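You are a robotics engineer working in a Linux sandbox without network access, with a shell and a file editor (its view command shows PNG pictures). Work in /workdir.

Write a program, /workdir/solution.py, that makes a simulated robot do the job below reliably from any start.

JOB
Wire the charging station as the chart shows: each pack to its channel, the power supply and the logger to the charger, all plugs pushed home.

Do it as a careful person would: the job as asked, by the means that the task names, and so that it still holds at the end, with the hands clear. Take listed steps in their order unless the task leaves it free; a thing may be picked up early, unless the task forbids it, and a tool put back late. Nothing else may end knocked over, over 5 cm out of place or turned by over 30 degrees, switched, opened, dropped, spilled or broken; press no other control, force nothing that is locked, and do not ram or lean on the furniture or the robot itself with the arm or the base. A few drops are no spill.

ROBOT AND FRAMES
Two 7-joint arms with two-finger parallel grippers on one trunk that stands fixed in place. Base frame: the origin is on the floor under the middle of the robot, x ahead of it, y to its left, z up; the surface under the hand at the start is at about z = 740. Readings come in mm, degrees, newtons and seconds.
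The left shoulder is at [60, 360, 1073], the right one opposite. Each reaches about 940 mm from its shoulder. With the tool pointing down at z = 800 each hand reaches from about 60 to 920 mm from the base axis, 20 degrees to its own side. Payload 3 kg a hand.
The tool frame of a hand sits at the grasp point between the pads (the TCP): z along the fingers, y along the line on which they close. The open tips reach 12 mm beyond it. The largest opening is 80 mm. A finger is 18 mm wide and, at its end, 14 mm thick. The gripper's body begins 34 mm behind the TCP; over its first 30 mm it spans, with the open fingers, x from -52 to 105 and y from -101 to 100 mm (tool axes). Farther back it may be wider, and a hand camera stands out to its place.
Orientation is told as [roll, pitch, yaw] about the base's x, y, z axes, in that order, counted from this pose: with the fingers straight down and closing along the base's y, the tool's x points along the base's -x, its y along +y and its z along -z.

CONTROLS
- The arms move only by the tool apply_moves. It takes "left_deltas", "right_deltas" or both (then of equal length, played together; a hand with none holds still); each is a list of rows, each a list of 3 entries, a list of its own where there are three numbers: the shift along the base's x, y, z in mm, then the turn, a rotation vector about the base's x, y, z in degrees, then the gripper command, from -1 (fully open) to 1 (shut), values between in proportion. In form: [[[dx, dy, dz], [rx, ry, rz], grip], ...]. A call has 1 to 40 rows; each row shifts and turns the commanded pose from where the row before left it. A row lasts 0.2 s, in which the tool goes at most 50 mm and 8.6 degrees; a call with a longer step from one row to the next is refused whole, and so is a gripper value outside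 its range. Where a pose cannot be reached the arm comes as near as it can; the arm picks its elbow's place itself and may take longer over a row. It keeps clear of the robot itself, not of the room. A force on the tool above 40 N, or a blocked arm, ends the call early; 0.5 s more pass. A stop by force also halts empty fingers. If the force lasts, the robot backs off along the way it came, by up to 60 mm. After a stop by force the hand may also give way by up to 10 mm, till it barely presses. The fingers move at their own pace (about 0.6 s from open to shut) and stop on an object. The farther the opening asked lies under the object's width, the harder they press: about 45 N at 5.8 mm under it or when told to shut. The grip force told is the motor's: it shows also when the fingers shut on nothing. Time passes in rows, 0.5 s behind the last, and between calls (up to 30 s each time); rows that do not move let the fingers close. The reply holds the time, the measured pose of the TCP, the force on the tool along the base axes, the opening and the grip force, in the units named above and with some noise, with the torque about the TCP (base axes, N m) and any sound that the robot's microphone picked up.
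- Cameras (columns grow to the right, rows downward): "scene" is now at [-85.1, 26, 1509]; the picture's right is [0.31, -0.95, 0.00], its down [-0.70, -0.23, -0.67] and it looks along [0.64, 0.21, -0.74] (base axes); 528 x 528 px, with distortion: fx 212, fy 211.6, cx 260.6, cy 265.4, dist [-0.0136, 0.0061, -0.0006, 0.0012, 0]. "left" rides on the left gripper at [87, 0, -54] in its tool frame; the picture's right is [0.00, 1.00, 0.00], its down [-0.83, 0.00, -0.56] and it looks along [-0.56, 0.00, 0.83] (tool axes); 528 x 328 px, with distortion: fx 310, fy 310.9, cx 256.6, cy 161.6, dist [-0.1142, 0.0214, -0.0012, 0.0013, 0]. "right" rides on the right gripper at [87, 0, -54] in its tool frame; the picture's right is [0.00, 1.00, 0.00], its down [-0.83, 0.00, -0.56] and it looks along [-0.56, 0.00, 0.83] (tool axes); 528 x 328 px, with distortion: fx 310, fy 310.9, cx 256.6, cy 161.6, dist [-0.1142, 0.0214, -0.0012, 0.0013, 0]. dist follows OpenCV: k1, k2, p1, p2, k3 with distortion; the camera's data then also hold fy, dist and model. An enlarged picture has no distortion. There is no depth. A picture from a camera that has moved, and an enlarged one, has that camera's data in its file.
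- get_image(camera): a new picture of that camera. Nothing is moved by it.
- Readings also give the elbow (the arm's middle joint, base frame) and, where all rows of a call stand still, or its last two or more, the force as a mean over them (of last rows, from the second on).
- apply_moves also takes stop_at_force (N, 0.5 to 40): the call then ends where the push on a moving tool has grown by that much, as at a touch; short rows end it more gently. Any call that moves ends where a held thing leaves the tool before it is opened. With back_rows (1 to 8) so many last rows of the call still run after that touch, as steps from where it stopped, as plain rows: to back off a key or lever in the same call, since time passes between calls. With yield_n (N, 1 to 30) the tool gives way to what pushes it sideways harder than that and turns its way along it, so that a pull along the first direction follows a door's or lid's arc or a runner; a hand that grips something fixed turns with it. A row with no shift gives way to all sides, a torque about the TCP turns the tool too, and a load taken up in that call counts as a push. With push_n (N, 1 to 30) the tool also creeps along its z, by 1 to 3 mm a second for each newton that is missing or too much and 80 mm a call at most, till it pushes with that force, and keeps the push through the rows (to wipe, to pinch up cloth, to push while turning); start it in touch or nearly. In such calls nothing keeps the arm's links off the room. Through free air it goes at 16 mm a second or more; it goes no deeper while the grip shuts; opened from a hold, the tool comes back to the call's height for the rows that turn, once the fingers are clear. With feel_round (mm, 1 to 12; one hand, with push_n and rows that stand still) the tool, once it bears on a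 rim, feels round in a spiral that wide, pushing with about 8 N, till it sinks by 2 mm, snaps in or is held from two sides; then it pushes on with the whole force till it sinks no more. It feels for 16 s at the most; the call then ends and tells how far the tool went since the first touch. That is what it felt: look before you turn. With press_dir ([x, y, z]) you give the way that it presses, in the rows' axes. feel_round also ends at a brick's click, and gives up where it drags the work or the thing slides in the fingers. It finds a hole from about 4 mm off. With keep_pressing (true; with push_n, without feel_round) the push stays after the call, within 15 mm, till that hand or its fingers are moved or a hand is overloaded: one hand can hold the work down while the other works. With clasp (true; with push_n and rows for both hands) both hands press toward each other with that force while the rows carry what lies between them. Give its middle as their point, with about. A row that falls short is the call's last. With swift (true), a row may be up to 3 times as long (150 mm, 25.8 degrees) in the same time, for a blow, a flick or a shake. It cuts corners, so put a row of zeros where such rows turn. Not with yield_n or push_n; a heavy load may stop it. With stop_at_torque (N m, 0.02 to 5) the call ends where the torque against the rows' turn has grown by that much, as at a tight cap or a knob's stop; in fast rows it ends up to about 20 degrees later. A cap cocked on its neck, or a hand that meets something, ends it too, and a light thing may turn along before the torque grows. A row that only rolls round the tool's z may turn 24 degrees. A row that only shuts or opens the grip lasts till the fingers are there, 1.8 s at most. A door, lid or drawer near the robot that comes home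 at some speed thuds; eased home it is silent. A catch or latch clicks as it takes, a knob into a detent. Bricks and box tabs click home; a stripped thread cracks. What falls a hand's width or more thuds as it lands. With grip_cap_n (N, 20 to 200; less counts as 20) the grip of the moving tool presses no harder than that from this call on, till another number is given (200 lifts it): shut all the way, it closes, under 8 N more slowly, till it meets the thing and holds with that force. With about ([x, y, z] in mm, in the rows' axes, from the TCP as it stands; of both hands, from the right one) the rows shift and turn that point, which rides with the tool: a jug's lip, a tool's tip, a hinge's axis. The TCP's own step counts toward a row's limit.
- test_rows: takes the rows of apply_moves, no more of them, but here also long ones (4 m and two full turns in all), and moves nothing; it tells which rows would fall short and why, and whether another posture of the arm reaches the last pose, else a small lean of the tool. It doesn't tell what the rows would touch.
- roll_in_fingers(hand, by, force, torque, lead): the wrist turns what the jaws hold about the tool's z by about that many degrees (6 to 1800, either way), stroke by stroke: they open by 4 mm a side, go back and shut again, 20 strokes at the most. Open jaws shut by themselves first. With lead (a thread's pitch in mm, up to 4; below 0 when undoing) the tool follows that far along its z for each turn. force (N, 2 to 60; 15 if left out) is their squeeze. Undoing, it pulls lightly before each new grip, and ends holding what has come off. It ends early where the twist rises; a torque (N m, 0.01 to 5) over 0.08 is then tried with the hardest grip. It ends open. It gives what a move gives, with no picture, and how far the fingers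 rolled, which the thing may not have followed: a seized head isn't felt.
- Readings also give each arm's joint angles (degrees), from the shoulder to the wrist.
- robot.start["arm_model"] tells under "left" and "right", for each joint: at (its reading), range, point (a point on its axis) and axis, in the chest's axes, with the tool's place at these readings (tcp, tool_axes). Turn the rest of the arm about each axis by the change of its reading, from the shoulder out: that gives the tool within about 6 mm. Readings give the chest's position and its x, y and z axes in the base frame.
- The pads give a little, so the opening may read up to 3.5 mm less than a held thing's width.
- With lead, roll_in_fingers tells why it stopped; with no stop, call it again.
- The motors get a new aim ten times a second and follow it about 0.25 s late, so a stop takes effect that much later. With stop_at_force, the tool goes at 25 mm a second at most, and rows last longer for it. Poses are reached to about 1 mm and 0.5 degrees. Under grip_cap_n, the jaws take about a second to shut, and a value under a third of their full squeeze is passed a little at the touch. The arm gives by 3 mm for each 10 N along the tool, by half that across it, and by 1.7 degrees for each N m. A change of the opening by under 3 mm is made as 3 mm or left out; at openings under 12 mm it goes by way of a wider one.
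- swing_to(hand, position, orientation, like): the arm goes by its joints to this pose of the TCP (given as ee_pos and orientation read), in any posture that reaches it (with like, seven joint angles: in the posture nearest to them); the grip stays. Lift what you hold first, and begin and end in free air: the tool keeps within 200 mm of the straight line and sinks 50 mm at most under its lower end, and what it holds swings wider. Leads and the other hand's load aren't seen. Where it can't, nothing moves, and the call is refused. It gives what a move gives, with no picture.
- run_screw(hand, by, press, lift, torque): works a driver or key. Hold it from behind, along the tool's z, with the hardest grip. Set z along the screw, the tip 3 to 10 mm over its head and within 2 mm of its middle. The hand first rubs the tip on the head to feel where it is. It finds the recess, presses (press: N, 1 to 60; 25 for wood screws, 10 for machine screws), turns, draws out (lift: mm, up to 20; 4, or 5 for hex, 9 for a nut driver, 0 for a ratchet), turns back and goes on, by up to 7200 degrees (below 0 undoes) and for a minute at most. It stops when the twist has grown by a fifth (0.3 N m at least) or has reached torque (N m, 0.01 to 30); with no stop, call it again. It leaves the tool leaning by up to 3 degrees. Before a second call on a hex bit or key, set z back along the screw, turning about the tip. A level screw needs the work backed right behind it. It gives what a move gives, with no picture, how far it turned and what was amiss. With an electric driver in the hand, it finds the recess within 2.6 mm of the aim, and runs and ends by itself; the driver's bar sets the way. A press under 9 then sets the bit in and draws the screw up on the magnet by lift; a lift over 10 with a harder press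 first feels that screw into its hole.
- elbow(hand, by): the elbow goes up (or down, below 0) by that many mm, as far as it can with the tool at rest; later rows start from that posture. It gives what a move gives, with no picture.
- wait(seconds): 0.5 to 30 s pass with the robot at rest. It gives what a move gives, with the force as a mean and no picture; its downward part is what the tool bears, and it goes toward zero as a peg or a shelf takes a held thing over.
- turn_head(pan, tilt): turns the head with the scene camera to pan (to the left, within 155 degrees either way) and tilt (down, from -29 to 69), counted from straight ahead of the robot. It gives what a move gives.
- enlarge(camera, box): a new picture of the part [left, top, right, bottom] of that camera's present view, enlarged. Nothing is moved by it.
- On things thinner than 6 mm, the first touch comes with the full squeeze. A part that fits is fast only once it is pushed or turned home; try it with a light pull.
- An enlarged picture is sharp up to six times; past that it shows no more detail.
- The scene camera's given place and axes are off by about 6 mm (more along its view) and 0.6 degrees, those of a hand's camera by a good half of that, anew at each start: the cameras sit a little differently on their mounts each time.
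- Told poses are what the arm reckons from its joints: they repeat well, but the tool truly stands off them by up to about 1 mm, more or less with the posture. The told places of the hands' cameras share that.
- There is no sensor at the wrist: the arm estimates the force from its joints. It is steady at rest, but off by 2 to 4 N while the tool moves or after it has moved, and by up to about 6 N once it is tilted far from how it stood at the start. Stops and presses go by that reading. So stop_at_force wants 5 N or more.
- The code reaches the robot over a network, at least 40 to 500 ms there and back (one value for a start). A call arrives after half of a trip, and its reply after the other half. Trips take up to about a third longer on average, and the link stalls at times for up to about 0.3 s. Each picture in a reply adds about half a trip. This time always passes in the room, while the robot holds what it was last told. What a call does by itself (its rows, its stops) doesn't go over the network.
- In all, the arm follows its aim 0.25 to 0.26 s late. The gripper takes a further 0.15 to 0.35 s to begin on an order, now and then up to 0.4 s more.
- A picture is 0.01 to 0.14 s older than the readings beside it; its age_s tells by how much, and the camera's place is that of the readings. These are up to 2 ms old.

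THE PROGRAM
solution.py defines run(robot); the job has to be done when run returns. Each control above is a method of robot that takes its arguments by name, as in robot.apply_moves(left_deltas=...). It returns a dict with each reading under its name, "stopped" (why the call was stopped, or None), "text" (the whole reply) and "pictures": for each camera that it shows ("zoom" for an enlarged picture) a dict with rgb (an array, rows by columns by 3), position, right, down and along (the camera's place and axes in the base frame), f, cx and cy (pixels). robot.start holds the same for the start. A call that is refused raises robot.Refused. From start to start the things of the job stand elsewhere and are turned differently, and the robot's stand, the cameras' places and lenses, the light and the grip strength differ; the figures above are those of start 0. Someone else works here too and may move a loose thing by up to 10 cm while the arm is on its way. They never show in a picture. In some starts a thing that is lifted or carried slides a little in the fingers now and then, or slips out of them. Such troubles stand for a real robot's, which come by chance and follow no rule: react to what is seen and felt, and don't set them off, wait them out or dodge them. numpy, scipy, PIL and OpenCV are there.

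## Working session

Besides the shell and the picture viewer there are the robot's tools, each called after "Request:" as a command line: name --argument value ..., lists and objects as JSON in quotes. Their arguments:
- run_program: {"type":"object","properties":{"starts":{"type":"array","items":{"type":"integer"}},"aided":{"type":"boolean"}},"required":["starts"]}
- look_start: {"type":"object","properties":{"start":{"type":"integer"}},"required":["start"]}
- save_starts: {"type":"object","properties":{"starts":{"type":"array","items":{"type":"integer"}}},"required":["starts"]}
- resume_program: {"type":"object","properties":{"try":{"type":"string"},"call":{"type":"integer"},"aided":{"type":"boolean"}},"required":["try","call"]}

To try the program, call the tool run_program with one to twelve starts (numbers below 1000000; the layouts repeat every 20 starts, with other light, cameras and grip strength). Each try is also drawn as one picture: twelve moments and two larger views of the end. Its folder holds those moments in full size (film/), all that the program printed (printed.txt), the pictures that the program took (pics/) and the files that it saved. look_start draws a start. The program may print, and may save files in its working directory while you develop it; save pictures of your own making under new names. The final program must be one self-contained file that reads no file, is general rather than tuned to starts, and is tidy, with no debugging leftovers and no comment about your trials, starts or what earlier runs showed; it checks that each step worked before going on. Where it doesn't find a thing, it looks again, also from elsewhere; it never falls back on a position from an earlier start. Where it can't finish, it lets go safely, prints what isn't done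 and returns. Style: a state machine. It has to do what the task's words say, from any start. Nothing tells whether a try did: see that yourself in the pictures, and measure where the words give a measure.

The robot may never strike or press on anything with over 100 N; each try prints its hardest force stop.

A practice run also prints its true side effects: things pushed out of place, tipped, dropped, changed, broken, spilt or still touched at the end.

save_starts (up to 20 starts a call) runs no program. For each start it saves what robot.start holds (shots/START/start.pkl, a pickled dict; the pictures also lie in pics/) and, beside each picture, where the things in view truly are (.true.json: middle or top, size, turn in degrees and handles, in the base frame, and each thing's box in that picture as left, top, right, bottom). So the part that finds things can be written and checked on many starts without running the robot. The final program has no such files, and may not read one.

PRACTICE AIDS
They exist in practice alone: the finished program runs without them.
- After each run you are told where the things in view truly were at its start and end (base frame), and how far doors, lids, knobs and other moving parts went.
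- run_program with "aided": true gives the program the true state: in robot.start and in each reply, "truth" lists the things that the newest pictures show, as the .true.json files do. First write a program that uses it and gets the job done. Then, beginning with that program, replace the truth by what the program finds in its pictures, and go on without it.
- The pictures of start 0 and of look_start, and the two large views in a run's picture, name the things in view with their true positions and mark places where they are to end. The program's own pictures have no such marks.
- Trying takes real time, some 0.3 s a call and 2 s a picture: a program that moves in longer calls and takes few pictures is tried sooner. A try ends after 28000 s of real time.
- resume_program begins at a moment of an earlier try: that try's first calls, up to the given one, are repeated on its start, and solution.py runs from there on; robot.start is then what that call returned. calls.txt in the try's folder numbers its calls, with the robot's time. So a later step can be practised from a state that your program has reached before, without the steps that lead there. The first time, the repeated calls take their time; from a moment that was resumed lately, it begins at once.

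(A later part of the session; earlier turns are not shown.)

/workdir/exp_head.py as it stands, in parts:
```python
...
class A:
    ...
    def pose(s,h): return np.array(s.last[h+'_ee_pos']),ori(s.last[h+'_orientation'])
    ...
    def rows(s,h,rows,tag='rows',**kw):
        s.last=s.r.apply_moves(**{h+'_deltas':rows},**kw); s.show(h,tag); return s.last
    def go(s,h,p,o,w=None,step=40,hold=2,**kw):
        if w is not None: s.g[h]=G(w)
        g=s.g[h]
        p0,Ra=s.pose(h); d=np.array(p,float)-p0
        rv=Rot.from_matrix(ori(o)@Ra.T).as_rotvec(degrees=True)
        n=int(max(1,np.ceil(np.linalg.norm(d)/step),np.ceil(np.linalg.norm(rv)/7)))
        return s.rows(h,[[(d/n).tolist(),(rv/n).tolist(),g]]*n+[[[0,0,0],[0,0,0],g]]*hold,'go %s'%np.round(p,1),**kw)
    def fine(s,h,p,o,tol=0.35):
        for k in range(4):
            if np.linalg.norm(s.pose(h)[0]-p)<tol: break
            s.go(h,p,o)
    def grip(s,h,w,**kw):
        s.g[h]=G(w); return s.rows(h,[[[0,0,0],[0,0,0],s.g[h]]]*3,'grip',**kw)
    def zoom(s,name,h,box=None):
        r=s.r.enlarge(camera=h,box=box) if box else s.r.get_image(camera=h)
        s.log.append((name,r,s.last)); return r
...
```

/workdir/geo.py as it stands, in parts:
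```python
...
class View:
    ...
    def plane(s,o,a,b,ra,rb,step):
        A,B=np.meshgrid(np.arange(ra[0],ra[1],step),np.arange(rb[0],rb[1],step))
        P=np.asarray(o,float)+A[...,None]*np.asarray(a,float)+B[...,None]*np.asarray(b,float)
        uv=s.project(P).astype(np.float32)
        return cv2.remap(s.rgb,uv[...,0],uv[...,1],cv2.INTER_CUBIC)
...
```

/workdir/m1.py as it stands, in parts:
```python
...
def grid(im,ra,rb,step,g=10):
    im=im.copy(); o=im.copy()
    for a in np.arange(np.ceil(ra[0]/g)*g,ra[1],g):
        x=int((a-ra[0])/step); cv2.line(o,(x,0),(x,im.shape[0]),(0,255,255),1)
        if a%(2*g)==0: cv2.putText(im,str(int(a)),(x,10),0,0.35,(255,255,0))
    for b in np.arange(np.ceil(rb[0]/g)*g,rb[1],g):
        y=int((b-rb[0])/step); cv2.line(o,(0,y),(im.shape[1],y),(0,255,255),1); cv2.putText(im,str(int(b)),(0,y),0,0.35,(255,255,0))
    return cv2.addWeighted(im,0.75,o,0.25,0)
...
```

View /workdir/tmp/a.png

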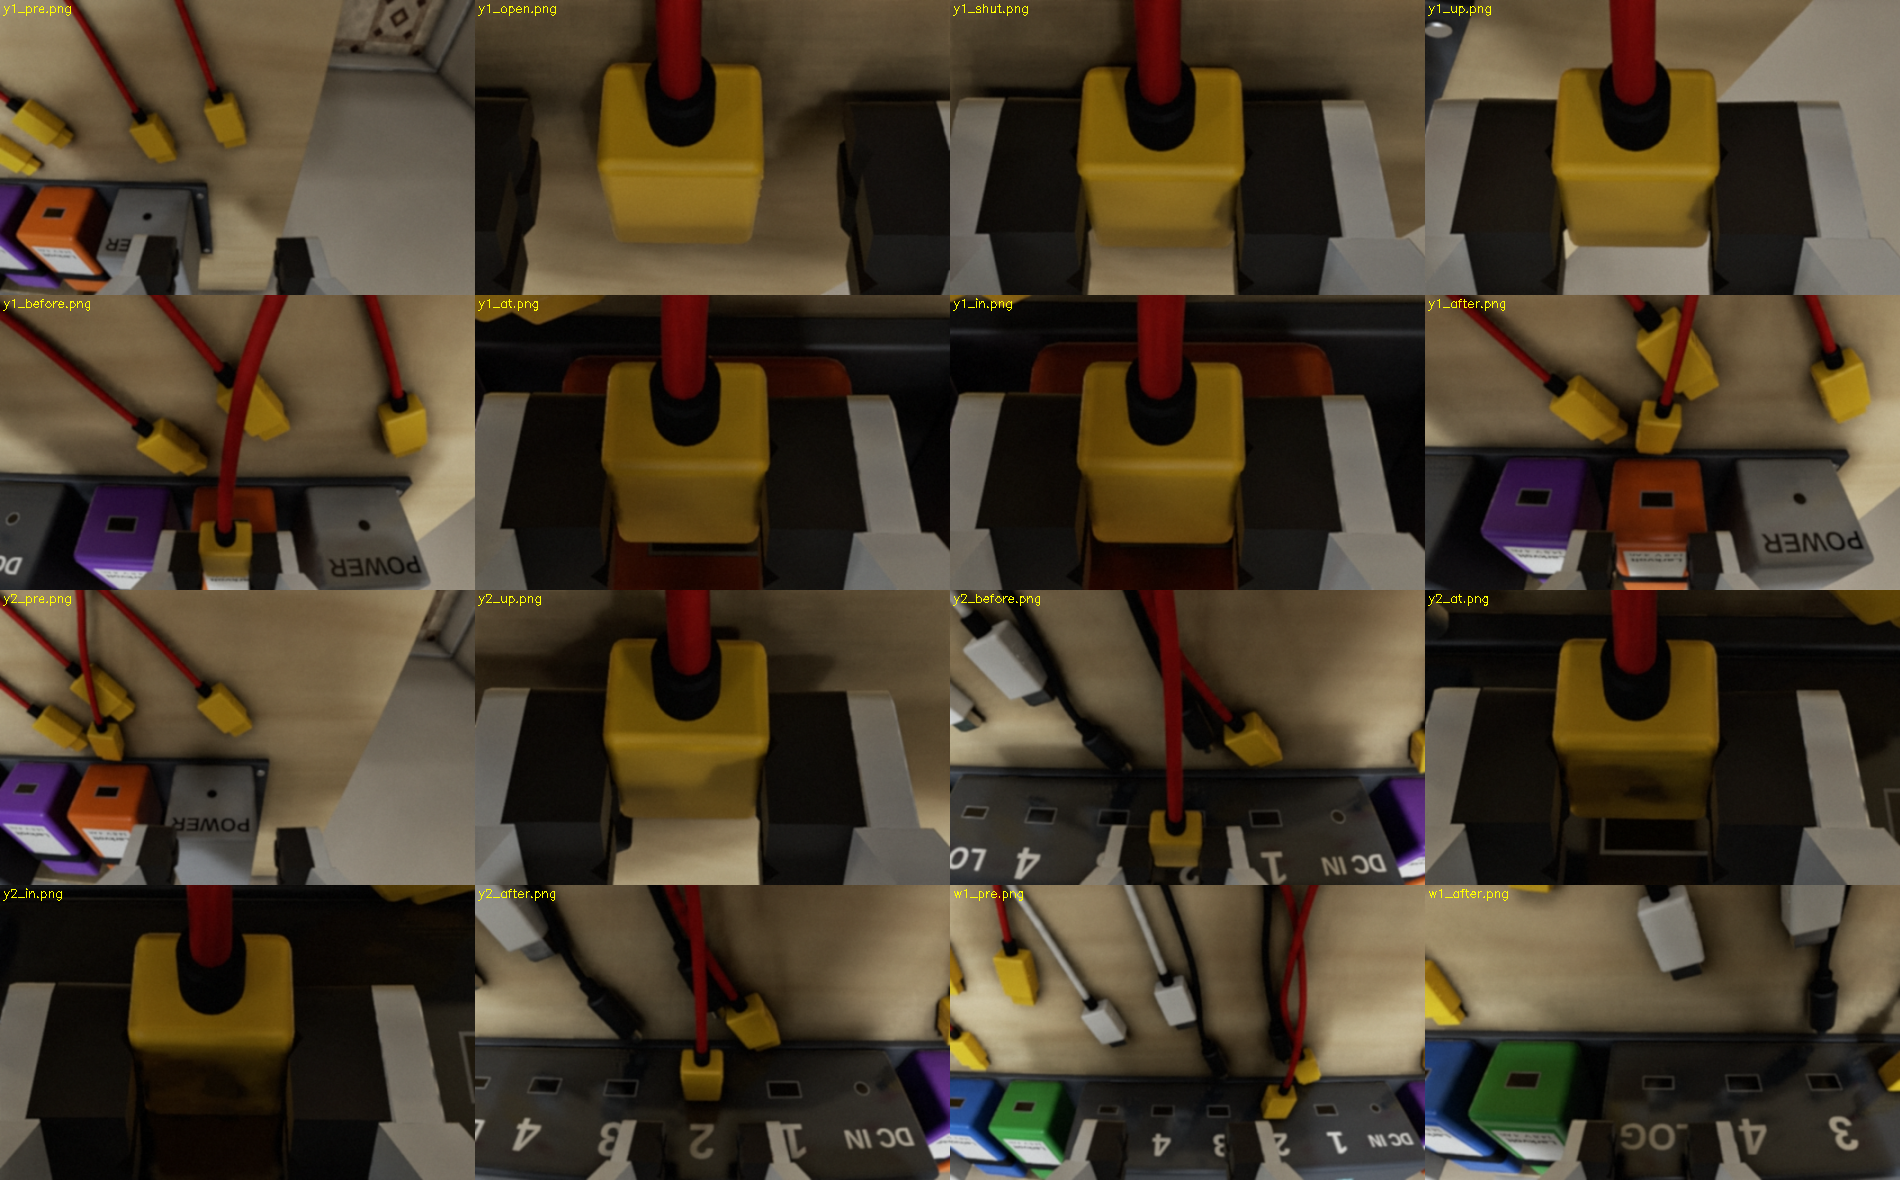

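View /workdir/runs/005_start0/film.png

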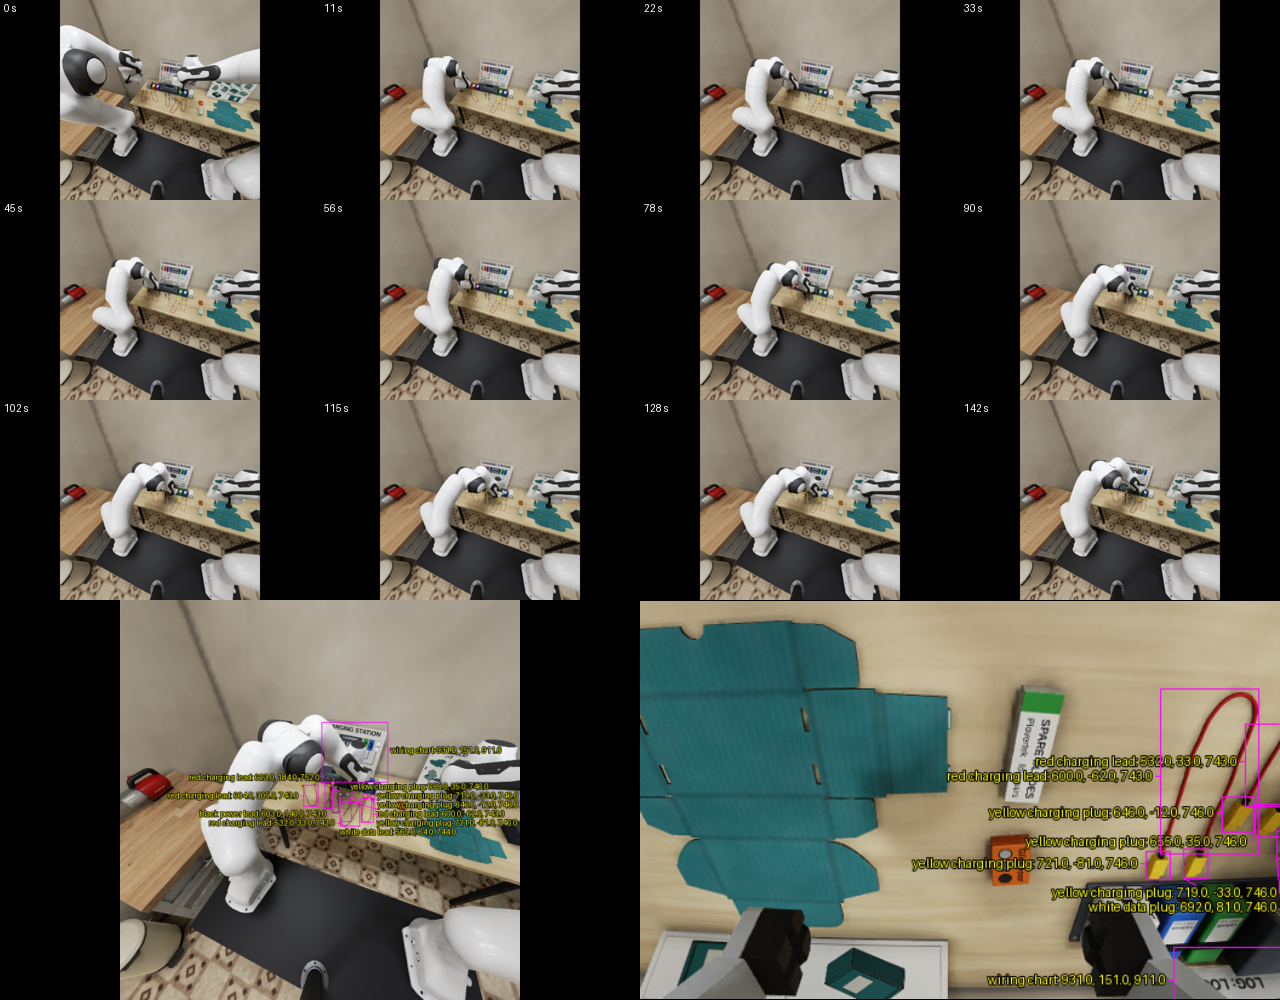

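```bash
cd /workdir; cat > m2.py <<'E'
import pickle,numpy as np,cv2,copy
from geo import *
from m1 import grid
R0=np.diag([-1.,1,-1])
CAM=np.array([87,0,-54.])
def ori(o): return Rot.from_euler('xyz',o,degrees=True).as_matrix()@R0
def toolview(p,last,h):
    v=View(p); R=ori(last[h+'_orientation']); t=np.array(last[h+'_ee_pos'])
    w=copy.copy(v); w.pos=R.T@(v.pos-t); w.R=R.T@v.R; return w
if __name__=='__main__':
    np.set_printoptions(precision=4,suppress=True)
    ims=[]
    L=pickle.load(open('runs/003_start0/log.pkl','rb'))
    for n,r,l in L:
        if n in('fingf-1','fing0','fing0.5','fing1'):
            w=toolview(list(r['pictures'].values())[0],l,'right'); print(n,w.pos,w.R.T.ravel(),l['right_width'])
            ims.append(grid(w.plane([9,0,0],[0,1,0],[0,0,1],(-65,65),(-12,20),0.1),(-65,65),(-12,20),0.1,5))
    L=pickle.load(open('runs/005_start0/log.pkl','rb'))
    for n,r,l in L:
        if n in('y1_open','y1_up'):
            w=toolview(list(r['pictures'].values())[0],l,'left'); print(n,w.pos,w.R.T.ravel(),l['left_width'])
            ims.append(grid(w.plane([9,0,0],[0,1,0],[0,0,1],(-65,65),(-12,20),0.1),(-65,65),(-12,20),0.1,5))
    cv2.imwrite('tmp/a.png',np.vstack(ims)[:,:,::-1])
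    P=[];Rr=[]
    for s in range(20):
        d=pickle.load(open(f'shots/{s}/start.pkl','rb'))
        for h in('left','right'):
            w=toolview(d['pictures'][h],d,h); P.append(w.pos); Rr.append(w.R.T.ravel())
    print(np.mean(P,0),np.std(P,0),np.mean(Rr,0),np.std(Rr,0))
E
python3 m2.py
```

```text
fingf-1 [ 87.3531  -1.1468 -54.4946] [ 0.0002  1.     -0.0008 -0.8272 -0.0002 -0.5619 -0.5619  0.0008  0.8272] 80.0
fing0 [ 87.3531  -1.1468 -54.4946] [ 0.0004  1.     -0.0008 -0.8272 -0.0001 -0.5619 -0.5619  0.0009  0.8272] 40.0
fing0.5 [ 87.3531  -1.1468 -54.4946] [ 0.0005  1.     -0.0008 -0.8272 -0.     -0.5619 -0.5619  0.0009  0.8272] 20.0
fing1 [ 87.3531  -1.1468 -54.4946] [ 0.0005  1.     -0.0008 -0.8272 -0.     -0.5619 -0.5619  0.0009  0.8272] 0.0
y1_open [ 85.9332  -0.2376 -53.9403] [-0.0001  1.     -0.0006 -0.8272 -0.0004 -0.5619 -0.5619  0.0004  0.8272] 35.6
y1_up [ 86.1667  -0.397  -53.7951] [-0.0005  1.      0.001  -0.8274  0.0002 -0.5616 -0.5616 -0.0011  0.8274] 16.0
[ 86.607   -0.227  -54.0838] [0.7825 0.6928 0.324 ] [ 0.      1.     -0.0005 -0.8268 -0.0003 -0.5625 -0.5625  0.0004  0.8268] [0.001  0.     0.0011 0.0007 0.0009 0.001  0.001  0.0011 0.0007]
```

View /workdir/tmp/a.png

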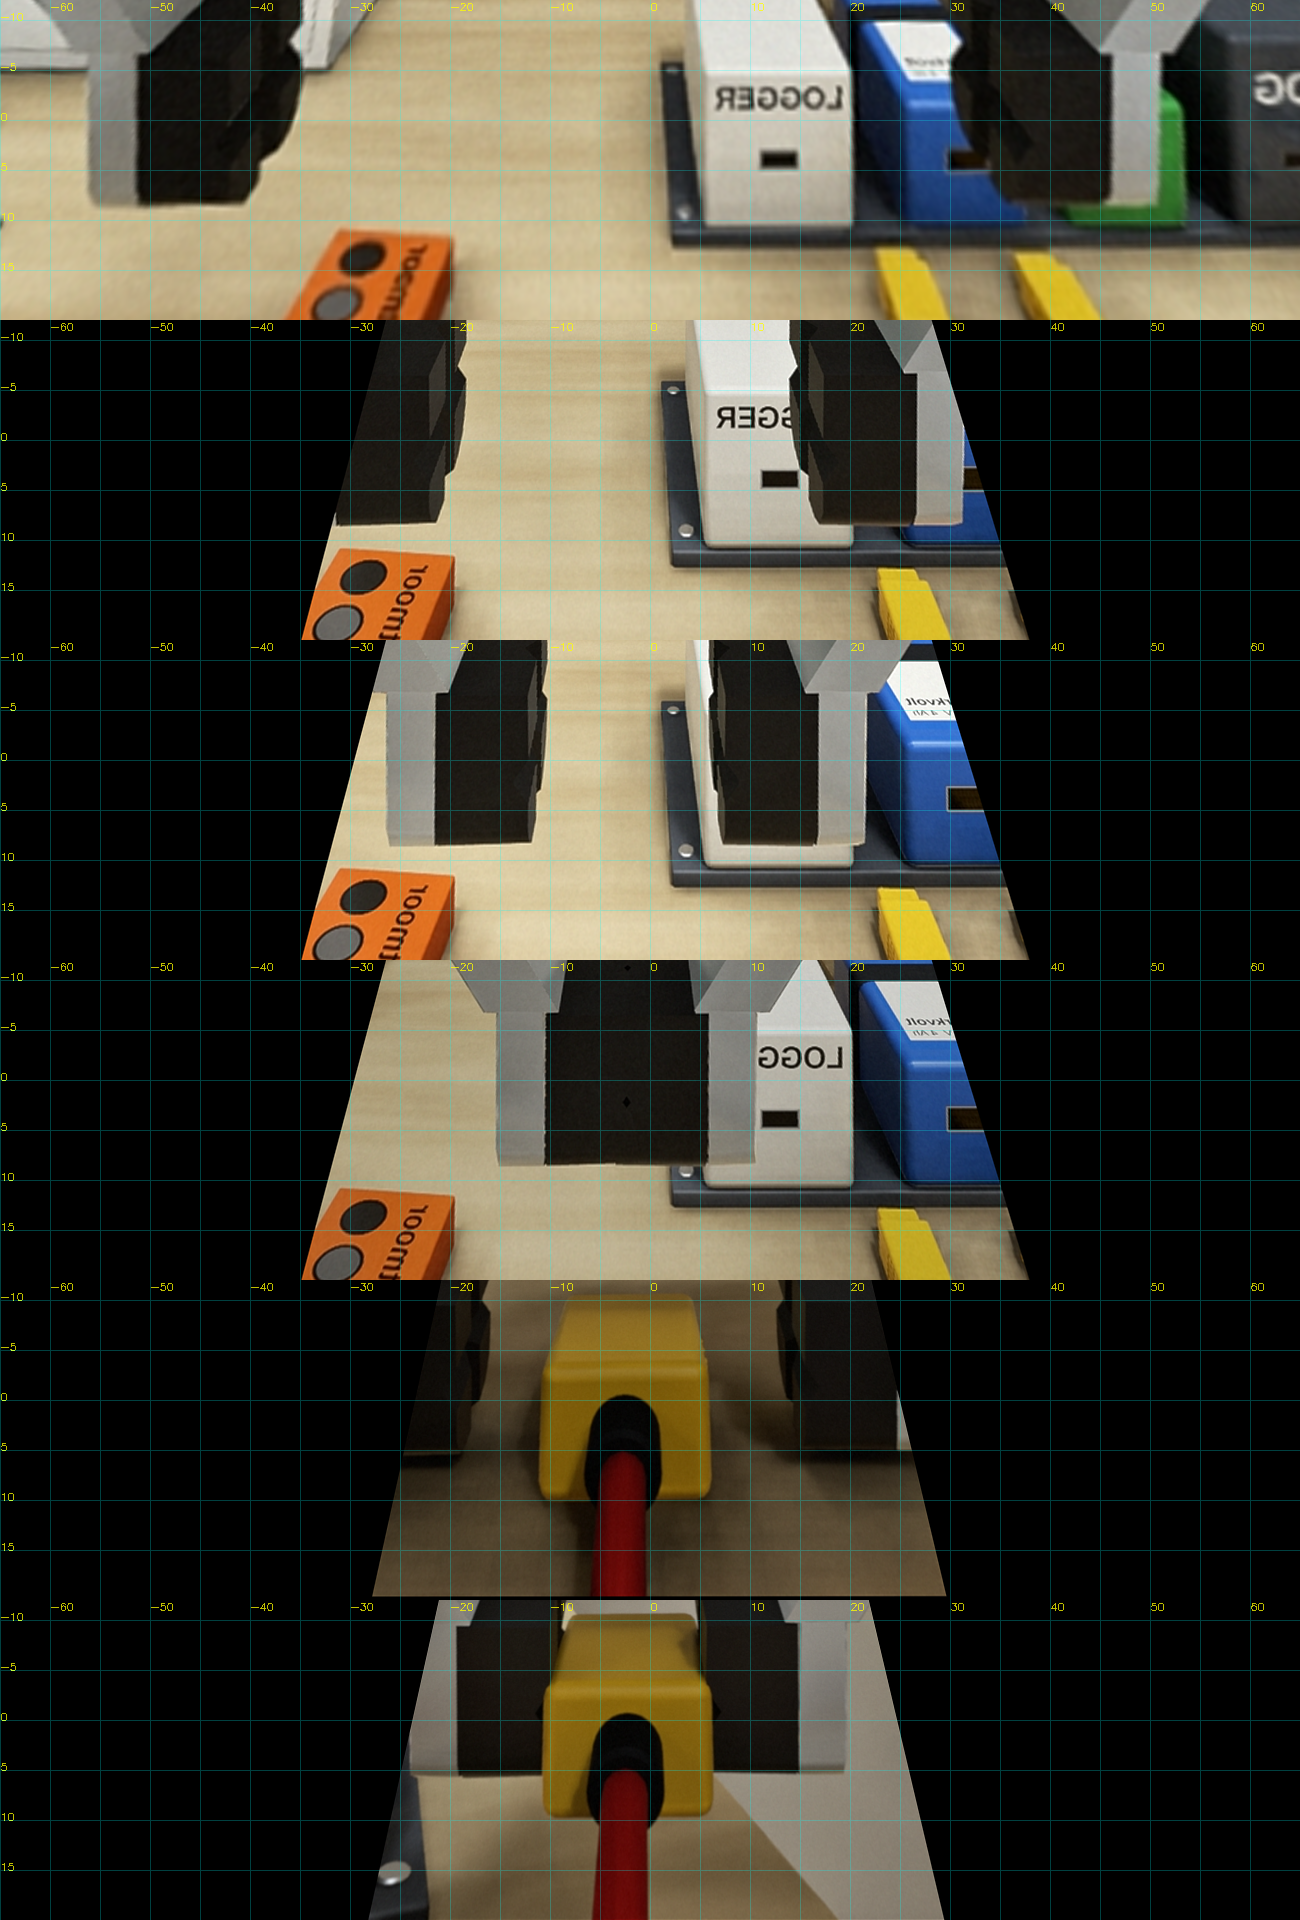

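```bash
cd /workdir; cat exp_head.py > solution.py; cat >> solution.py <<'E'
def U(hd): return np.array([np.cos(np.radians(hd)),np.sin(np.radians(hd)),0])
def truth(a,h,C,tag,name='plug'):
    r=a.zoom(tag,h)
    t=min([t for t in r['truth'] if name in t['name'] and 'plug' in t['name']],key=lambda t:np.linalg.norm(np.array(t['centre'])-C)); print('   truth',tag,t['centre'],t['yaw'],t['tilt'],t['size']); return t
def pick(a,h,C,tag,mis=0,z=14.7,tilt=15,name='plug',back=7,w=34):
    a.go(h,np.array([C[0]-10,C[1],850]),(0,-10,0),w=w)
    t=truth(a,h,C,tag+'_pre',name); C=np.array(t['centre']); hd=t['yaw']+90
    P=C-back*U(hd)+[0,-0.5,0]; P[2]=740+z; o=(0,-tilt,hd+mis)
    a.go(h,P+[0,0,30],o)
    a.go(h,P,o,step=10,stop_at_force=8); a.fine(h,P,o,0.6)
    a.zoom(tag+'_open',h,[190,228,330,328])
    a.grip(h,0)
    truth(a,h,C,tag+'_shut',name)
    a.go(h,P+[0,0,45],o,step=15)
    a.zoom(tag+'_up',h,[190,228,330,328])
    t=truth(a,h,C+[0,0,45],tag+'_upf',name)
    return P,o,np.array(t['centre'])-a.pose(h)[0]
def poke(a,h,Q,o,tag):
    a.go(h,Q,o,step=10); a.fine(h,Q,o,0.3)
    g=a.g[h]
    a.rows(h,[[[0.7,0,0],[0,0,0],g]]*34,'PUSH '+tag,stop_at_force=25)
def run(robot):
    a=A(robot); h='left'
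    a.go('right',(500,-330,1000),(0,0,0))
    try:
        for w in (80,50,30):
            a.go(h,(480,330,860),(0,0,0),w=w,hold=6); a.zoom('fing%d'%w,h,[84,216,444,328]); a.zoom('fingfull%d'%w,h)
        for tilt in (0,15):
            a.go(h,(480,330,765),(0,-tilt,0),w=26)
            a.rows(h,[[[0,0,-0.6],[0,0,0],a.g[h]]]*38,'TOUCH',stop_at_force=6)
        a.go(h,(480,330,860),(0,0,0),w=80)
        k=0
        for (p,o) in [((690,340,830),(0,-15,0)),((690,260,830),(0,-15,0)),((690,340,830),(0,-15,0)),((690,300,850),(0,-15,35)),((690,300,850),(0,-15,-35)),((700,300,860),(0,10,0)),((690,300,800),(0,-28,0)),((640,300,880),(0,-15,0)),((680,300,850),(25,-15,0)),((680,300,850),(-25,-15,0)),((660,300,810),(0,-15,0))]:
            a.go(h,p,o); a.zoom('cal%d'%k,h); a.zoom('calz%d'%k,h,[132,100,396,264]); k+=1
        C=np.array([687,526,746.])
        for mis in (-18,30):
            P,o,d=pick(a,h,C,'mis%d'%mis,mis=mis,w=40)
            P=P+[-25,0,0]
            a.go(h,P+[0,0,1],o,step=10,stop_at_force=8); a.grip(h,30); a.go(h,P+[0,0,60],o); C=P+7*U(o[2])
        P,o,d=pick(a,h,C,'high',z=16.5); print(d)
        o=(0,-15,0); Q=np.array([749-17-7-4,399.4,772.3+10.5])
        a.go(h,Q+[-10,0,30],o)
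        for off in [(0,-1.6),(0,1.6),(1.6,0),(-1.6,0),(0,1.1),(1.1,0),(0,-1.1),(-1.1,0),(0,0)]:
            poke(a,h,Q+[0,off[0],off[1]],o,str(off))
            if a.pose(h)[0][0]>Q[0]+9:
                truth(a,h,Q,'in')
                for k in range(14):
                    l=a.rows(h,[[[-1,0,0],[0,0,0],a.g[h]]]*1+[[[0,0,0],[0,0,0],a.g[h]]]*2,'pull')
                    if a.pose(h)[0][0]<Q[0]+5: break
            a.go(h,Q+[0,off[0],off[1]],o,step=5)
        a.zoom('end',h,[190,228,330,328])
    finally:
        pickle.dump(a.log,open('log.pkl','wb'))
E
```

```text
(no output)
```

Request:
run_program --starts '[0]' --aided true

```text
start 0: the program ran to its end; ended at 307 s after 226 calls; force stops 0; side effects: charge lead1 a is still touched; picture: runs/006_start0/film.png
truly, at the start (base frame, mm): black power lead middle [603.0, 141.0, 743.0]; black power plug middle [709.0, 198.0, 746.0], turned -67.0 degrees; black power plug middle [728.0, 154.0, 746.0], turned -67.0 degrees; red charging lead middle [580.0, 466.0, 743.0]; yellow charging plug middle [687.0, 526.0, 746.0], turned -72.0 degrees; yellow charging plug middle [702.0, 480.0, 746.0], turned -72.0 degrees; red charging lead middle [608.0, 318.0, 743.0]; yellow charging plug middle [690.0, 409.0, 746.0], turned -53.0 degrees; yellow charging plug middle [719.0, 371.0, 746.0], turned -53.0 degrees; red charging lead middle [532.0, 33.0, 743.0]; yellow charging plug middle [655.0, 35.0, 746.0], turned -99.0 degrees; yellow charging plug middle [646.0, -12.0, 746.0], turned -98.0 degrees; red charging lead middle [600.0, -62.0, 743.0]; yellow charging plug middle [719.0, -33.0, 746.0], turned -88.0 degrees; yellow charging plug middle [721.0, -81.0, 746.0], turned -88.0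 degrees; white data lead middle [569.0, 64.0, 744.0]
truly, at the end (base frame, mm): black power lead middle [603.0, 141.0, 743.0]; red charging lead middle [613.0, 396.0, 749.0]; yellow charging plug middle [728.0, 401.0, 773.0], turned -90.0 degrees; yellow charging plug middle [700.0, 480.0, 746.0], turned -43.0 degrees; red charging lead middle [608.0, 318.0, 743.0]; yellow charging plug middle [690.0, 409.0, 746.0], turned -53.0 degrees; yellow charging plug middle [719.0, 371.0, 746.0], turned -53.0 degrees; red charging lead middle [532.0, 33.0, 743.0]; yellow charging plug middle [655.0, 35.0, 746.0], turned -99.0 degrees; yellow charging plug middle [646.0, -12.0, 746.0], turned -98.0 degrees; red charging lead middle [600.0, -62.0, 743.0]; yellow charging plug middle [719.0, -33.0, 746.0], turned -88.0 degrees; yellow charging plug middle [721.0, -81.0, 746.0], turned -88.0 degrees; white data lead middle [569.0, 64.0, 744.0]; white data plug middle [692.0, 81.0, 746.0], turned -70.0 degrees; teal mailer left inner wall middle [569.0, -358.0, 741.0], turned to 0.0 degrees (shut 90.0, open 0.0)
truly, parts that move: teal mailer left inner wall turns from 90 (shut) to 0 (open) degrees: 0 at the start, 0 to 0 on the way, 0 at the end

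pull [733.7, 398.9, 782.6] [0.3, -15.4, 0.2] w 16.0 45.2 F [8.6, 3.4, -6.2] None []
pull [732.7, 399.1, 782.4] [0.2, -15.4, 0.1] w 16.0 45.2 F [10.1, 2.5, -6.7] None []
pull [732.1, 398.9, 782.4] [0.2, -15.4, 0.1] w 16.0 45.2 F [10.4, 1.9, -6.7] None []
pull [730.8, 399.0, 782.4] [0.2, -15.4, 0.1] w 16.0 44.5 F [10.7, 1.4, -6.9] None []
pull [726.5, 398.6, 782.7] [0.2, -15.1, 0.1] w 16.0 45.0 F [1.0, 1.0, -3.4] None ['heard: pop']
pull [725.2, 398.3, 782.5] [0.2, -15.1, 0.1] w 16.0 45.4 F [1.2, 0.3, -3.7] None []
go [721.  398.3 782.8] [721.4, 398.7, 783.9] [0.1, -15.0, 0.1] w 16.0 45.2 F [1.8, -0.3, -1.4] None []
go [721.  399.4 782.8] [720.8, 399.6, 782.6] [0.1, -14.9, 0.1] w 16.0 45.5 F [2.1, -0.1, -1.7] None []
go [721.  399.4 782.8] [721.0, 398.9, 782.4] [-0.4, -15.1, -0.3] w 16.0 45.2 F [1.9, 0.3, -1.6] None []
go [721.  399.4 782.8] [720.9, 399.5, 783.4] [0.1, -15.0, 0.1] w 16.0 45.0 F [1.8, 0.4, -1.4] None []
go [721.  399.4 782.8] [720.8, 399.5, 782.2] [0.1, -15.0, 0.1] w 16.0 45.1 F [1.8, 0.4, -1.0] None []
go [721.  399.4 782.8] [720.9, 399.5, 783.2] [0.1, -15.0, 0.1] w 16.0 44.8 F [1.7, 0.1, -1.0] None []
PUSH (0, 0) [734.0, 399.6, 782.5] [0.1, -14.8, 0.1] w 16.0 45.5 F [-2.9, 0.2, -0.8] stopped in row 28 (left hand): the force on the tool changed by as much as was asked; the commanded pose now lies on the row's line, as far along as the tool got ['heard: snap', "stopped in row 28 (left hand): the force on the tool changed by as much as was asked; the commanded pose now lies on the row's line, as far along as the tool got"]
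   truth in [741.0, 400.0, 772.0] -90.0 90 [17.0, 12.0, 34.0]
pull [734.0, 399.7, 782.5] [0.0, -14.8, 0.0] w 16.0 44.8 F [-1.5, 0.2, -0.6] None []
pull [734.0, 399.6, 782.5] [0.1, -14.9, 0.1] w 16.0 45.5 F [1.9, 0.8, -1.3] None []
pull [733.9, 399.6, 782.5] [0.1, -15.0, 0.1] w 16.0 45.0 F [5.0, 1.4, -2.1] None []
pull [733.2, 399.1, 782.6] [0.1, -14.9, 0.1] w 16.0 44.7 F [7.5, 0.3, -4.3] None []
pull [732.9, 399.1, 782.6] [0.1, -15.0, 0.1] w 16.0 45.2 F [7.7, 0.3, -3.1] None []
pull [731.2, 399.4, 782.5] [0.1, -14.9, 0.1] w 16.0 45.3 F [7.7, 0.8, -4.5] None []
pull [731.1, 399.4, 782.5] [0.1, -15.1, 0.1] w 16.0 45.0 F [8.1, 0.5, -3.1] None []
pull [726.4, 399.0, 782.7] [0.0, -14.8, 0.1] w 16.0 44.8 F [-0.9, 0.3, -1.0] None ['heard: pop']
pull [725.4, 398.9, 782.4] [0.1, -14.8, 0.1] w 16.0 45.1 F [0.3, -0.2, -1.0] None []
go [721.  399.4 782.8] [720.8, 399.8, 783.4] [-0.1, -15.3, -0.2] w 16.0 45.0 F [0.9, 0.0, -0.9] None []
```

```bash
cd /workdir; grep -v '^go' runs/006_start0/printed.txt | sed "s/'stops so far: [0-9]*, the hardest at [0-9]* N'//; s/(the readings are from after the stop); the commanded pose is now the measured one//g; s/'stopped in.*//" | cut -c1-230 | head -150
```

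```text
TOUCH [480.2, 331.0, 752.3] [0.0, -0.1, -0.1] w 26.0 0.0 F [2.1, -1.2, -0.5] stopped in row 25 (left hand): the force on the tool changed by as much as was asked; the commanded pose now lies on the row's line, as far along as the 
TOUCH [479.7, 329.5, 754.1] [0.0, -14.9, -0.1] w 26.0 0.1 F [1.4, -0.1, -1.1] stopped in row 22 (left hand): the force on the tool changed by as much as was asked; the commanded pose now lies on the row's line, as far along as the
   truth mis-18_pre [687.0, 526.0, 746.0] -72.0 90 [17.0, 12.0, 34.0]
grip [680.3, 523.4, 755.1] [-0.1, -14.8, 0.1] w 16.0 45.1 F [1.9, 0.9, -0.9] None []
   truth mis-18_shut [687.0, 524.0, 746.0] -90.0 91 [17.0, 12.0, 34.0]
   truth mis-18_upf [687.0, 524.0, 791.0] -90.0 91 [17.0, 12.0, 34.0]
grip [655.8, 523.0, 755.4] [-0.1, -14.9, -0.4] w 30.0 0.1 F [0.8, 1.8, -0.2] None []
   truth mis30_pre [667.0, 527.0, 746.0] -86.0 90 [17.0, 12.0, 34.0]
grip [660.2, 526.3, 754.6] [0.0, -15.1, 34.2] w 16.0 45.1 F [0.8, -0.4, 0.2] None []
   truth mis30_shut [668.0, 533.0, 747.0] -56.0 91 [17.0, 12.0, 34.0]
   truth mis30_upf [668.0, 532.0, 792.0] -56.0 91 [17.0, 12.0, 34.0]
grip [635.3, 525.8, 756.4] [0.0, -15.1, 33.7] w 30.0 0.0 F [0.5, 0.2, -1.2] None []
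   truth high_pre [644.0, 534.0, 746.0] -58.0 90 [17.0, 12.0, 34.0]
grip [637.9, 529.6, 756.5] [0.1, -14.9, 32.0] w 16.0 45.1 F [1.2, -0.7, -0.7] None []
   truth high_shut [644.0, 534.0, 746.0] -58.0 90 [17.0, 12.0, 34.0]
   truth high_upf [644.0, 534.0, 791.0] -58.0 90 [17.0, 12.0, 34.0]
[  6.2   4.5 -11.2]
PUSH (0, -1.6) [733.8, 399.5, 782.6] [0.0, -14.2, 0.0] w 16.0 44.1 F [-4.2, 0.2, 0.2] stopped in row 30 (left hand): the force on the tool changed by as much as was asked; the commanded pose now lies on the row's line, as far alon
   truth in [741.0, 400.0, 772.0] -90.0 90 [17.0, 12.0, 34.0]
pull [733.6, 399.6, 782.3] [-0.2, -14.8, 0.2] w 16.0 45.0 F [0.6, -1.7, 0.1] None []
pull [733.6, 399.6, 782.3] [-0.2, -14.9, 0.2] w 16.0 44.6 F [3.8, -1.4, -0.8] None []
pull [733.6, 399.5, 782.3] [-0.2, -15.0, 0.2] w 16.0 45.2 F [6.8, -1.0, -1.7] None []
pull [733.3, 399.5, 782.3] [-0.2, -15.1, 0.3] w 16.0 44.9 F [9.1, -0.3, -2.1] None []
pull [732.2, 399.7, 782.2] [-0.2, -15.1, 0.2] w 16.0 44.9 F [10.2, -0.5, -2.1] None []
pull [732.2, 399.7, 782.2] [-0.2, -15.1, 0.2] w 16.0 45.7 F [10.2, -0.8, -2.3] None []
pull [730.8, 399.7, 782.3] [-0.2, -15.1, 0.2] w 16.0 44.4 F [10.9, -1.4, -2.2] None []
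pull [726.2, 400.6, 782.3] [-0.2, -14.8, 0.3] w 16.0 44.6 F [1.4, -0.2, 0.2] None ['heard: pop']
pull [725.0, 401.0, 782.3] [-0.2, -14.8, 0.4] w 16.0 44.7 F [1.4, 1.2, 0.4] None []
PUSH (0, 1.6) [725.7, 399.5, 784.3] [-0.3, -14.8, -0.1] w 16.0 45.0 F [-0.7, 0.0, -1.1] stopped in row 19 (left hand): the force on the tool changed by as much as was asked; the commanded pose now lies on the row's line, as far al
PUSH (1.6, 0) [733.8, 399.7, 782.6] [0.1, -14.5, -0.2] w 16.0 45.3 F [-4.9, 1.1, -0.6] stopped in row 30 (left hand): the force on the tool changed by as much as was asked; the commanded pose now lies on the row's line, as far alo
   truth in [741.0, 401.0, 772.0] -90.0 90 [17.0, 12.0, 34.0]
pull [733.7, 399.7, 782.4] [-0.3, -15.0, 0.2] w 16.0 45.0 F [0.7, -0.2, -4.0] None []
pull [733.7, 399.7, 782.4] [-0.3, -15.1, 0.2] w 16.0 45.4 F [3.7, 0.8, -4.6] None []
pull [733.6, 399.6, 782.4] [-0.3, -15.2, 0.2] w 16.0 44.6 F [6.6, 1.2, -5.4] None []
pull [733.2, 399.7, 782.3] [-0.3, -15.2, 0.2] w 16.0 45.5 F [8.7, 0.2, -6.4] None []
pull [732.8, 399.7, 782.3] [-0.3, -15.2, 0.2] w 16.0 44.6 F [8.9, 0.1, -6.7] None []
pull [731.5, 399.5, 782.2] [-0.3, -15.2, 0.2] w 16.0 45.3 F [9.1, -0.1, -6.6] None []
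pull [731.3, 399.6, 782.2] [-0.3, -15.2, 0.2] w 16.0 44.8 F [9.1, -0.7, -6.8] None []
pull [726.4, 400.0, 782.2] [-0.2, -14.9, 0.3] w 16.0 44.7 F [-1.5, 0.1, -3.3] None ['heard: pop']
pull [725.4, 400.1, 782.4] [-0.2, -14.9, 0.4] w 16.0 44.8 F [-0.1, 1.5, -3.7] None []
PUSH (-1.6, 0) [734.0, 399.0, 782.4] [0.0, -14.7, 0.3] w 16.0 44.6 F [-2.5, 2.1, -0.9] stopped in row 29 (left hand): the force on the tool changed by as much as was asked; the commanded pose now lies on the row's line, as far alo
   truth in [741.0, 400.0, 772.0] -90.0 90 [17.0, 12.0, 34.0]
pull [734.0, 399.0, 782.4] [0.1, -14.7, 0.3] w 16.0 44.7 F [2.1, 2.6, -3.3] None []
pull [734.0, 399.0, 782.4] [0.1, -14.7, 0.3] w 16.0 44.8 F [1.9, 2.5, -3.4] None []
pull [733.9, 399.0, 782.4] [0.0, -14.8, 0.3] w 16.0 44.6 F [6.1, 1.9, -4.4] None []
pull [733.8, 398.9, 782.3] [0.0, -14.9, 0.4] w 16.0 45.2 F [9.1, 2.2, -5.1] None []
pull [732.8, 398.9, 782.4] [0.1, -14.9, 0.4] w 16.0 45.4 F [9.8, 2.8, -5.1] None []
pull [731.6, 399.1, 782.4] [0.0, -14.9, 0.4] w 16.0 45.0 F [10.9, 2.2, -4.9] None []
pull [731.1, 398.8, 782.4] [0.1, -14.9, 0.4] w 16.0 45.3 F [10.6, 2.1, -4.7] None []
pull [726.7, 398.4, 782.4] [0.0, -14.7, 0.4] w 16.0 45.1 F [0.4, 0.3, -1.0] None ['heard: pop']
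pull [725.2, 398.3, 782.5] [0.0, -14.8, 0.2] w 16.0 45.2 F [1.4, -0.8, -1.4] None []
PUSH (0, 1.1) [733.9, 399.1, 782.7] [0.0, -14.6, 0.1] w 16.0 44.9 F [-4.5, -0.7, -3.1] stopped in row 31 (left hand): the force on the tool changed by as much as was asked; the commanded pose now lies on the row's line, as far alo
   truth in [741.0, 400.0, 772.0] -90.0 90 [17.0, 12.0, 34.0]
pull [733.9, 399.1, 782.7] [0.0, -14.6, 0.1] w 16.0 44.3 F [-0.3, -0.3, -4.4] None []
pull [733.9, 399.1, 782.7] [0.0, -14.6, 0.1] w 16.0 45.1 F [3.9, 0.1, -7.0] None []
pull [733.9, 399.1, 782.7] [0.0, -14.8, 0.1] w 16.0 44.9 F [5.8, 0.8, -6.0] None []
pull [733.3, 399.3, 782.7] [0.0, -14.7, 0.1] w 16.0 45.2 F [9.2, -0.1, -8.4] None []
pull [732.8, 399.4, 782.6] [0.0, -14.7, 0.1] w 16.0 45.5 F [9.6, -0.2, -8.5] None []
pull [731.1, 399.2, 782.6] [0.0, -14.7, 0.1] w 16.0 45.0 F [9.7, 0.4, -8.8] None []
pull [731.0, 399.2, 782.6] [0.0, -14.8, 0.1] w 16.0 44.6 F [10.3, 0.0, -7.5] None []
pull [726.2, 399.0, 783.1] [0.0, -14.4, 0.1] w 16.0 44.7 F [-1.3, -0.8, -6.5] None ['heard: pop']
pull [726.1, 399.0, 783.0] [0.0, -14.5, 0.1] w 16.0 44.6 F [0.5, -0.9, -5.7] None []
pull [725.0, 398.8, 782.8] [0.0, -14.6, 0.1] w 16.0 44.8 F [0.9, -0.2, -4.7] None []
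PUSH (1.1, 0) [734.0, 400.0, 782.7] [-0.2, -14.5, -0.3] w 16.0 45.3 F [-2.4, -0.4, -1.0] stopped in row 32 (left hand): the force on the tool changed by as much as was asked; the commanded pose now lies on the row's line, as far a
   truth in [741.0, 401.0, 772.0] -90.0 90 [17.0, 12.0, 34.0]
pull [734.0, 400.0, 782.7] [-0.2, -14.6, -0.3] w 16.0 45.4 F [1.0, -2.2, -1.2] None []
pull [733.9, 400.1, 782.6] [-0.3, -14.9, -0.4] w 16.0 45.6 F [5.4, -3.1, -2.5] None []
pull [733.9, 400.1, 782.6] [-0.3, -14.9, -0.5] w 16.0 44.9 F [8.0, -2.5, -2.9] None []
pull [733.5, 400.1, 782.6] [-0.2, -15.0, -0.4] w 16.0 45.3 F [9.9, -1.9, -3.5] None []
pull [732.6, 399.8, 782.5] [-0.2, -15.0, -0.4] w 16.0 45.4 F [10.3, -2.0, -3.5] None []
pull [732.1, 399.8, 782.6] [-0.2, -15.0, -0.5] w 16.0 44.7 F [10.3, -2.2, -3.6] None []
pull [730.8, 399.8, 782.6] [-0.2, -15.0, -0.5] w 16.0 45.1 F [10.6, -2.2, -3.6] None []
pull [730.6, 399.8, 782.6] [-0.2, -15.0, -0.5] w 16.0 45.3 F [10.6, -2.2, -3.8] None []
pull [725.5, 400.9, 782.8] [-0.2, -14.7, -0.3] w 16.0 45.1 F [1.1, -0.3, -0.2] None ['heard: pop']
PUSH (0, -1.1) [733.8, 399.6, 782.6] [0.1, -14.9, 0.0] w 16.0 45.4 F [-0.9, 0.6, 1.5] stopped in row 30 (left hand): the force on the tool changed by as much as was asked; the commanded pose now lies on the row's line, as far alon
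   truth in [741.0, 400.0, 772.0] -90.0 90 [17.0, 12.0, 34.0]
pull [733.8, 399.6, 782.6] [0.1, -14.9, 0.0] w 16.0 45.2 F [0.3, 0.6, 2.0] None []
pull [733.7, 399.5, 782.5] [0.1, -15.0, 0.1] w 16.0 45.1 F [3.7, 1.2, 1.5] None []
pull [733.7, 399.6, 782.5] [0.1, -15.1, 0.0] w 16.0 45.0 F [7.5, 0.3, 0.5] None []
pull [733.4, 399.5, 782.5] [0.1, -15.2, 0.0] w 16.0 45.3 F [9.4, 0.7, -0.3] None []
pull [732.4, 399.4, 782.4] [0.1, -15.2, 0.1] w 16.0 45.1 F [9.1, 1.1, -0.2] None []
pull [731.3, 399.5, 782.5] [0.1, -15.2, 0.1] w 16.0 44.8 F [9.3, 0.9, -0.3] None []
pull [730.2, 399.3, 782.5] [0.1, -15.2, 0.1] w 16.0 45.2 F [9.3, 0.9, -0.3] None []
pull [726.0, 399.2, 782.4] [0.1, -14.9, 0.0] w 16.0 44.9 F [0.5, -0.3, 2.6] None ['heard: pop']
pull [725.5, 399.5, 782.4] [0.1, -15.0, 0.0] w 16.0 44.5 F [1.2, -0.3, 1.8] None []
PUSH (-1.1, 0) [733.9, 399.0, 782.8] [0.5, -14.7, 0.0] w 16.0 44.7 F [-4.7, 1.6, -0.7] stopped in row 30 (left hand): the force on the tool changed by as much as was asked; the commanded pose now lies on the row's line, as far alo
   truth in [741.0, 400.0, 772.0] -90.0 90 [17.0, 12.0, 34.0]
pull [733.8, 398.9, 782.6] [0.3, -15.1, 0.1] w 16.0 45.1 F [-0.6, 2.8, -3.6] None []
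pull [733.8, 399.0, 782.6] [0.2, -15.2, 0.1] w 16.0 45.1 F [3.0, 2.0, -4.5] None []
pull [733.7, 399.0, 782.6] [0.2, -15.3, 0.1] w 16.0 44.7 F [6.1, 2.6, -5.5] None []
pull [733.7, 398.9, 782.6] [0.3, -15.4, 0.2] w 16.0 45.2 F [8.6, 3.4, -6.2] None []
pull [732.7, 399.1, 782.4] [0.2, -15.4, 0.1] w 16.0 45.2 F [10.1, 2.5, -6.7] None []
pull [732.1, 398.9, 782.4] [0.2, -15.4, 0.1] w 16.0 45.2 F [10.4, 1.9, -6.7] None []
pull [730.8, 399.0, 782.4] [0.2, -15.4, 0.1] w 16.0 44.5 F [10.7, 1.4, -6.9] None []
pull [726.5, 398.6, 782.7] [0.2, -15.1, 0.1] w 16.0 45.0 F [1.0, 1.0, -3.4] None ['heard: pop']
pull [725.2, 398.3, 782.5] [0.2, -15.1, 0.1] w 16.0 45.4 F [1.2, 0.3, -3.7] None []
PUSH (0, 0) [734.0, 399.6, 782.5] [0.1, -14.8, 0.1] w 16.0 45.5 F [-2.9, 0.2, -0.8] stopped in row 28 (left hand): the force on the tool changed by as much as was asked; the commanded pose now lies on the row's line, as far along 
   truth in [741.0, 400.0, 772.0] -90.0 90 [17.0, 12.0, 34.0]
pull [734.0, 399.7, 782.5] [0.0, -14.8, 0.0] w 16.0 44.8 F [-1.5, 0.2, -0.6] None []
pull [734.0, 399.6, 782.5] [0.1, -14.9, 0.1] w 16.0 45.5 F [1.9, 0.8, -1.3] None []
pull [733.9, 399.6, 782.5] [0.1, -15.0, 0.1] w 16.0 45.0 F [5.0, 1.4, -2.1] None []
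pull [733.2, 399.1, 782.6] [0.1, -14.9, 0.1] w 16.0 44.7 F [7.5, 0.3, -4.3] None []
pull [732.9, 399.1, 782.6] [0.1, -15.0, 0.1] w 16.0 45.2 F [7.7, 0.3, -3.1] None []
pull [731.2, 399.4, 782.5] [0.1, -14.9, 0.1] w 16.0 45.3 F [7.7, 0.8, -4.5] None []
pull [731.1, 399.4, 782.5] [0.1, -15.1, 0.1] w 16.0 45.0 F [8.1, 0.5, -3.1] None []
pull [726.4, 399.0, 782.7] [0.0, -14.8, 0.1] w 16.0 44.8 F [-0.9, 0.3, -1.0] None ['heard: pop']
pull [725.4, 398.9, 782.4] [0.1, -14.8, 0.1] w 16.0 45.1 F [0.3, -0.2, -1.0] None []
```

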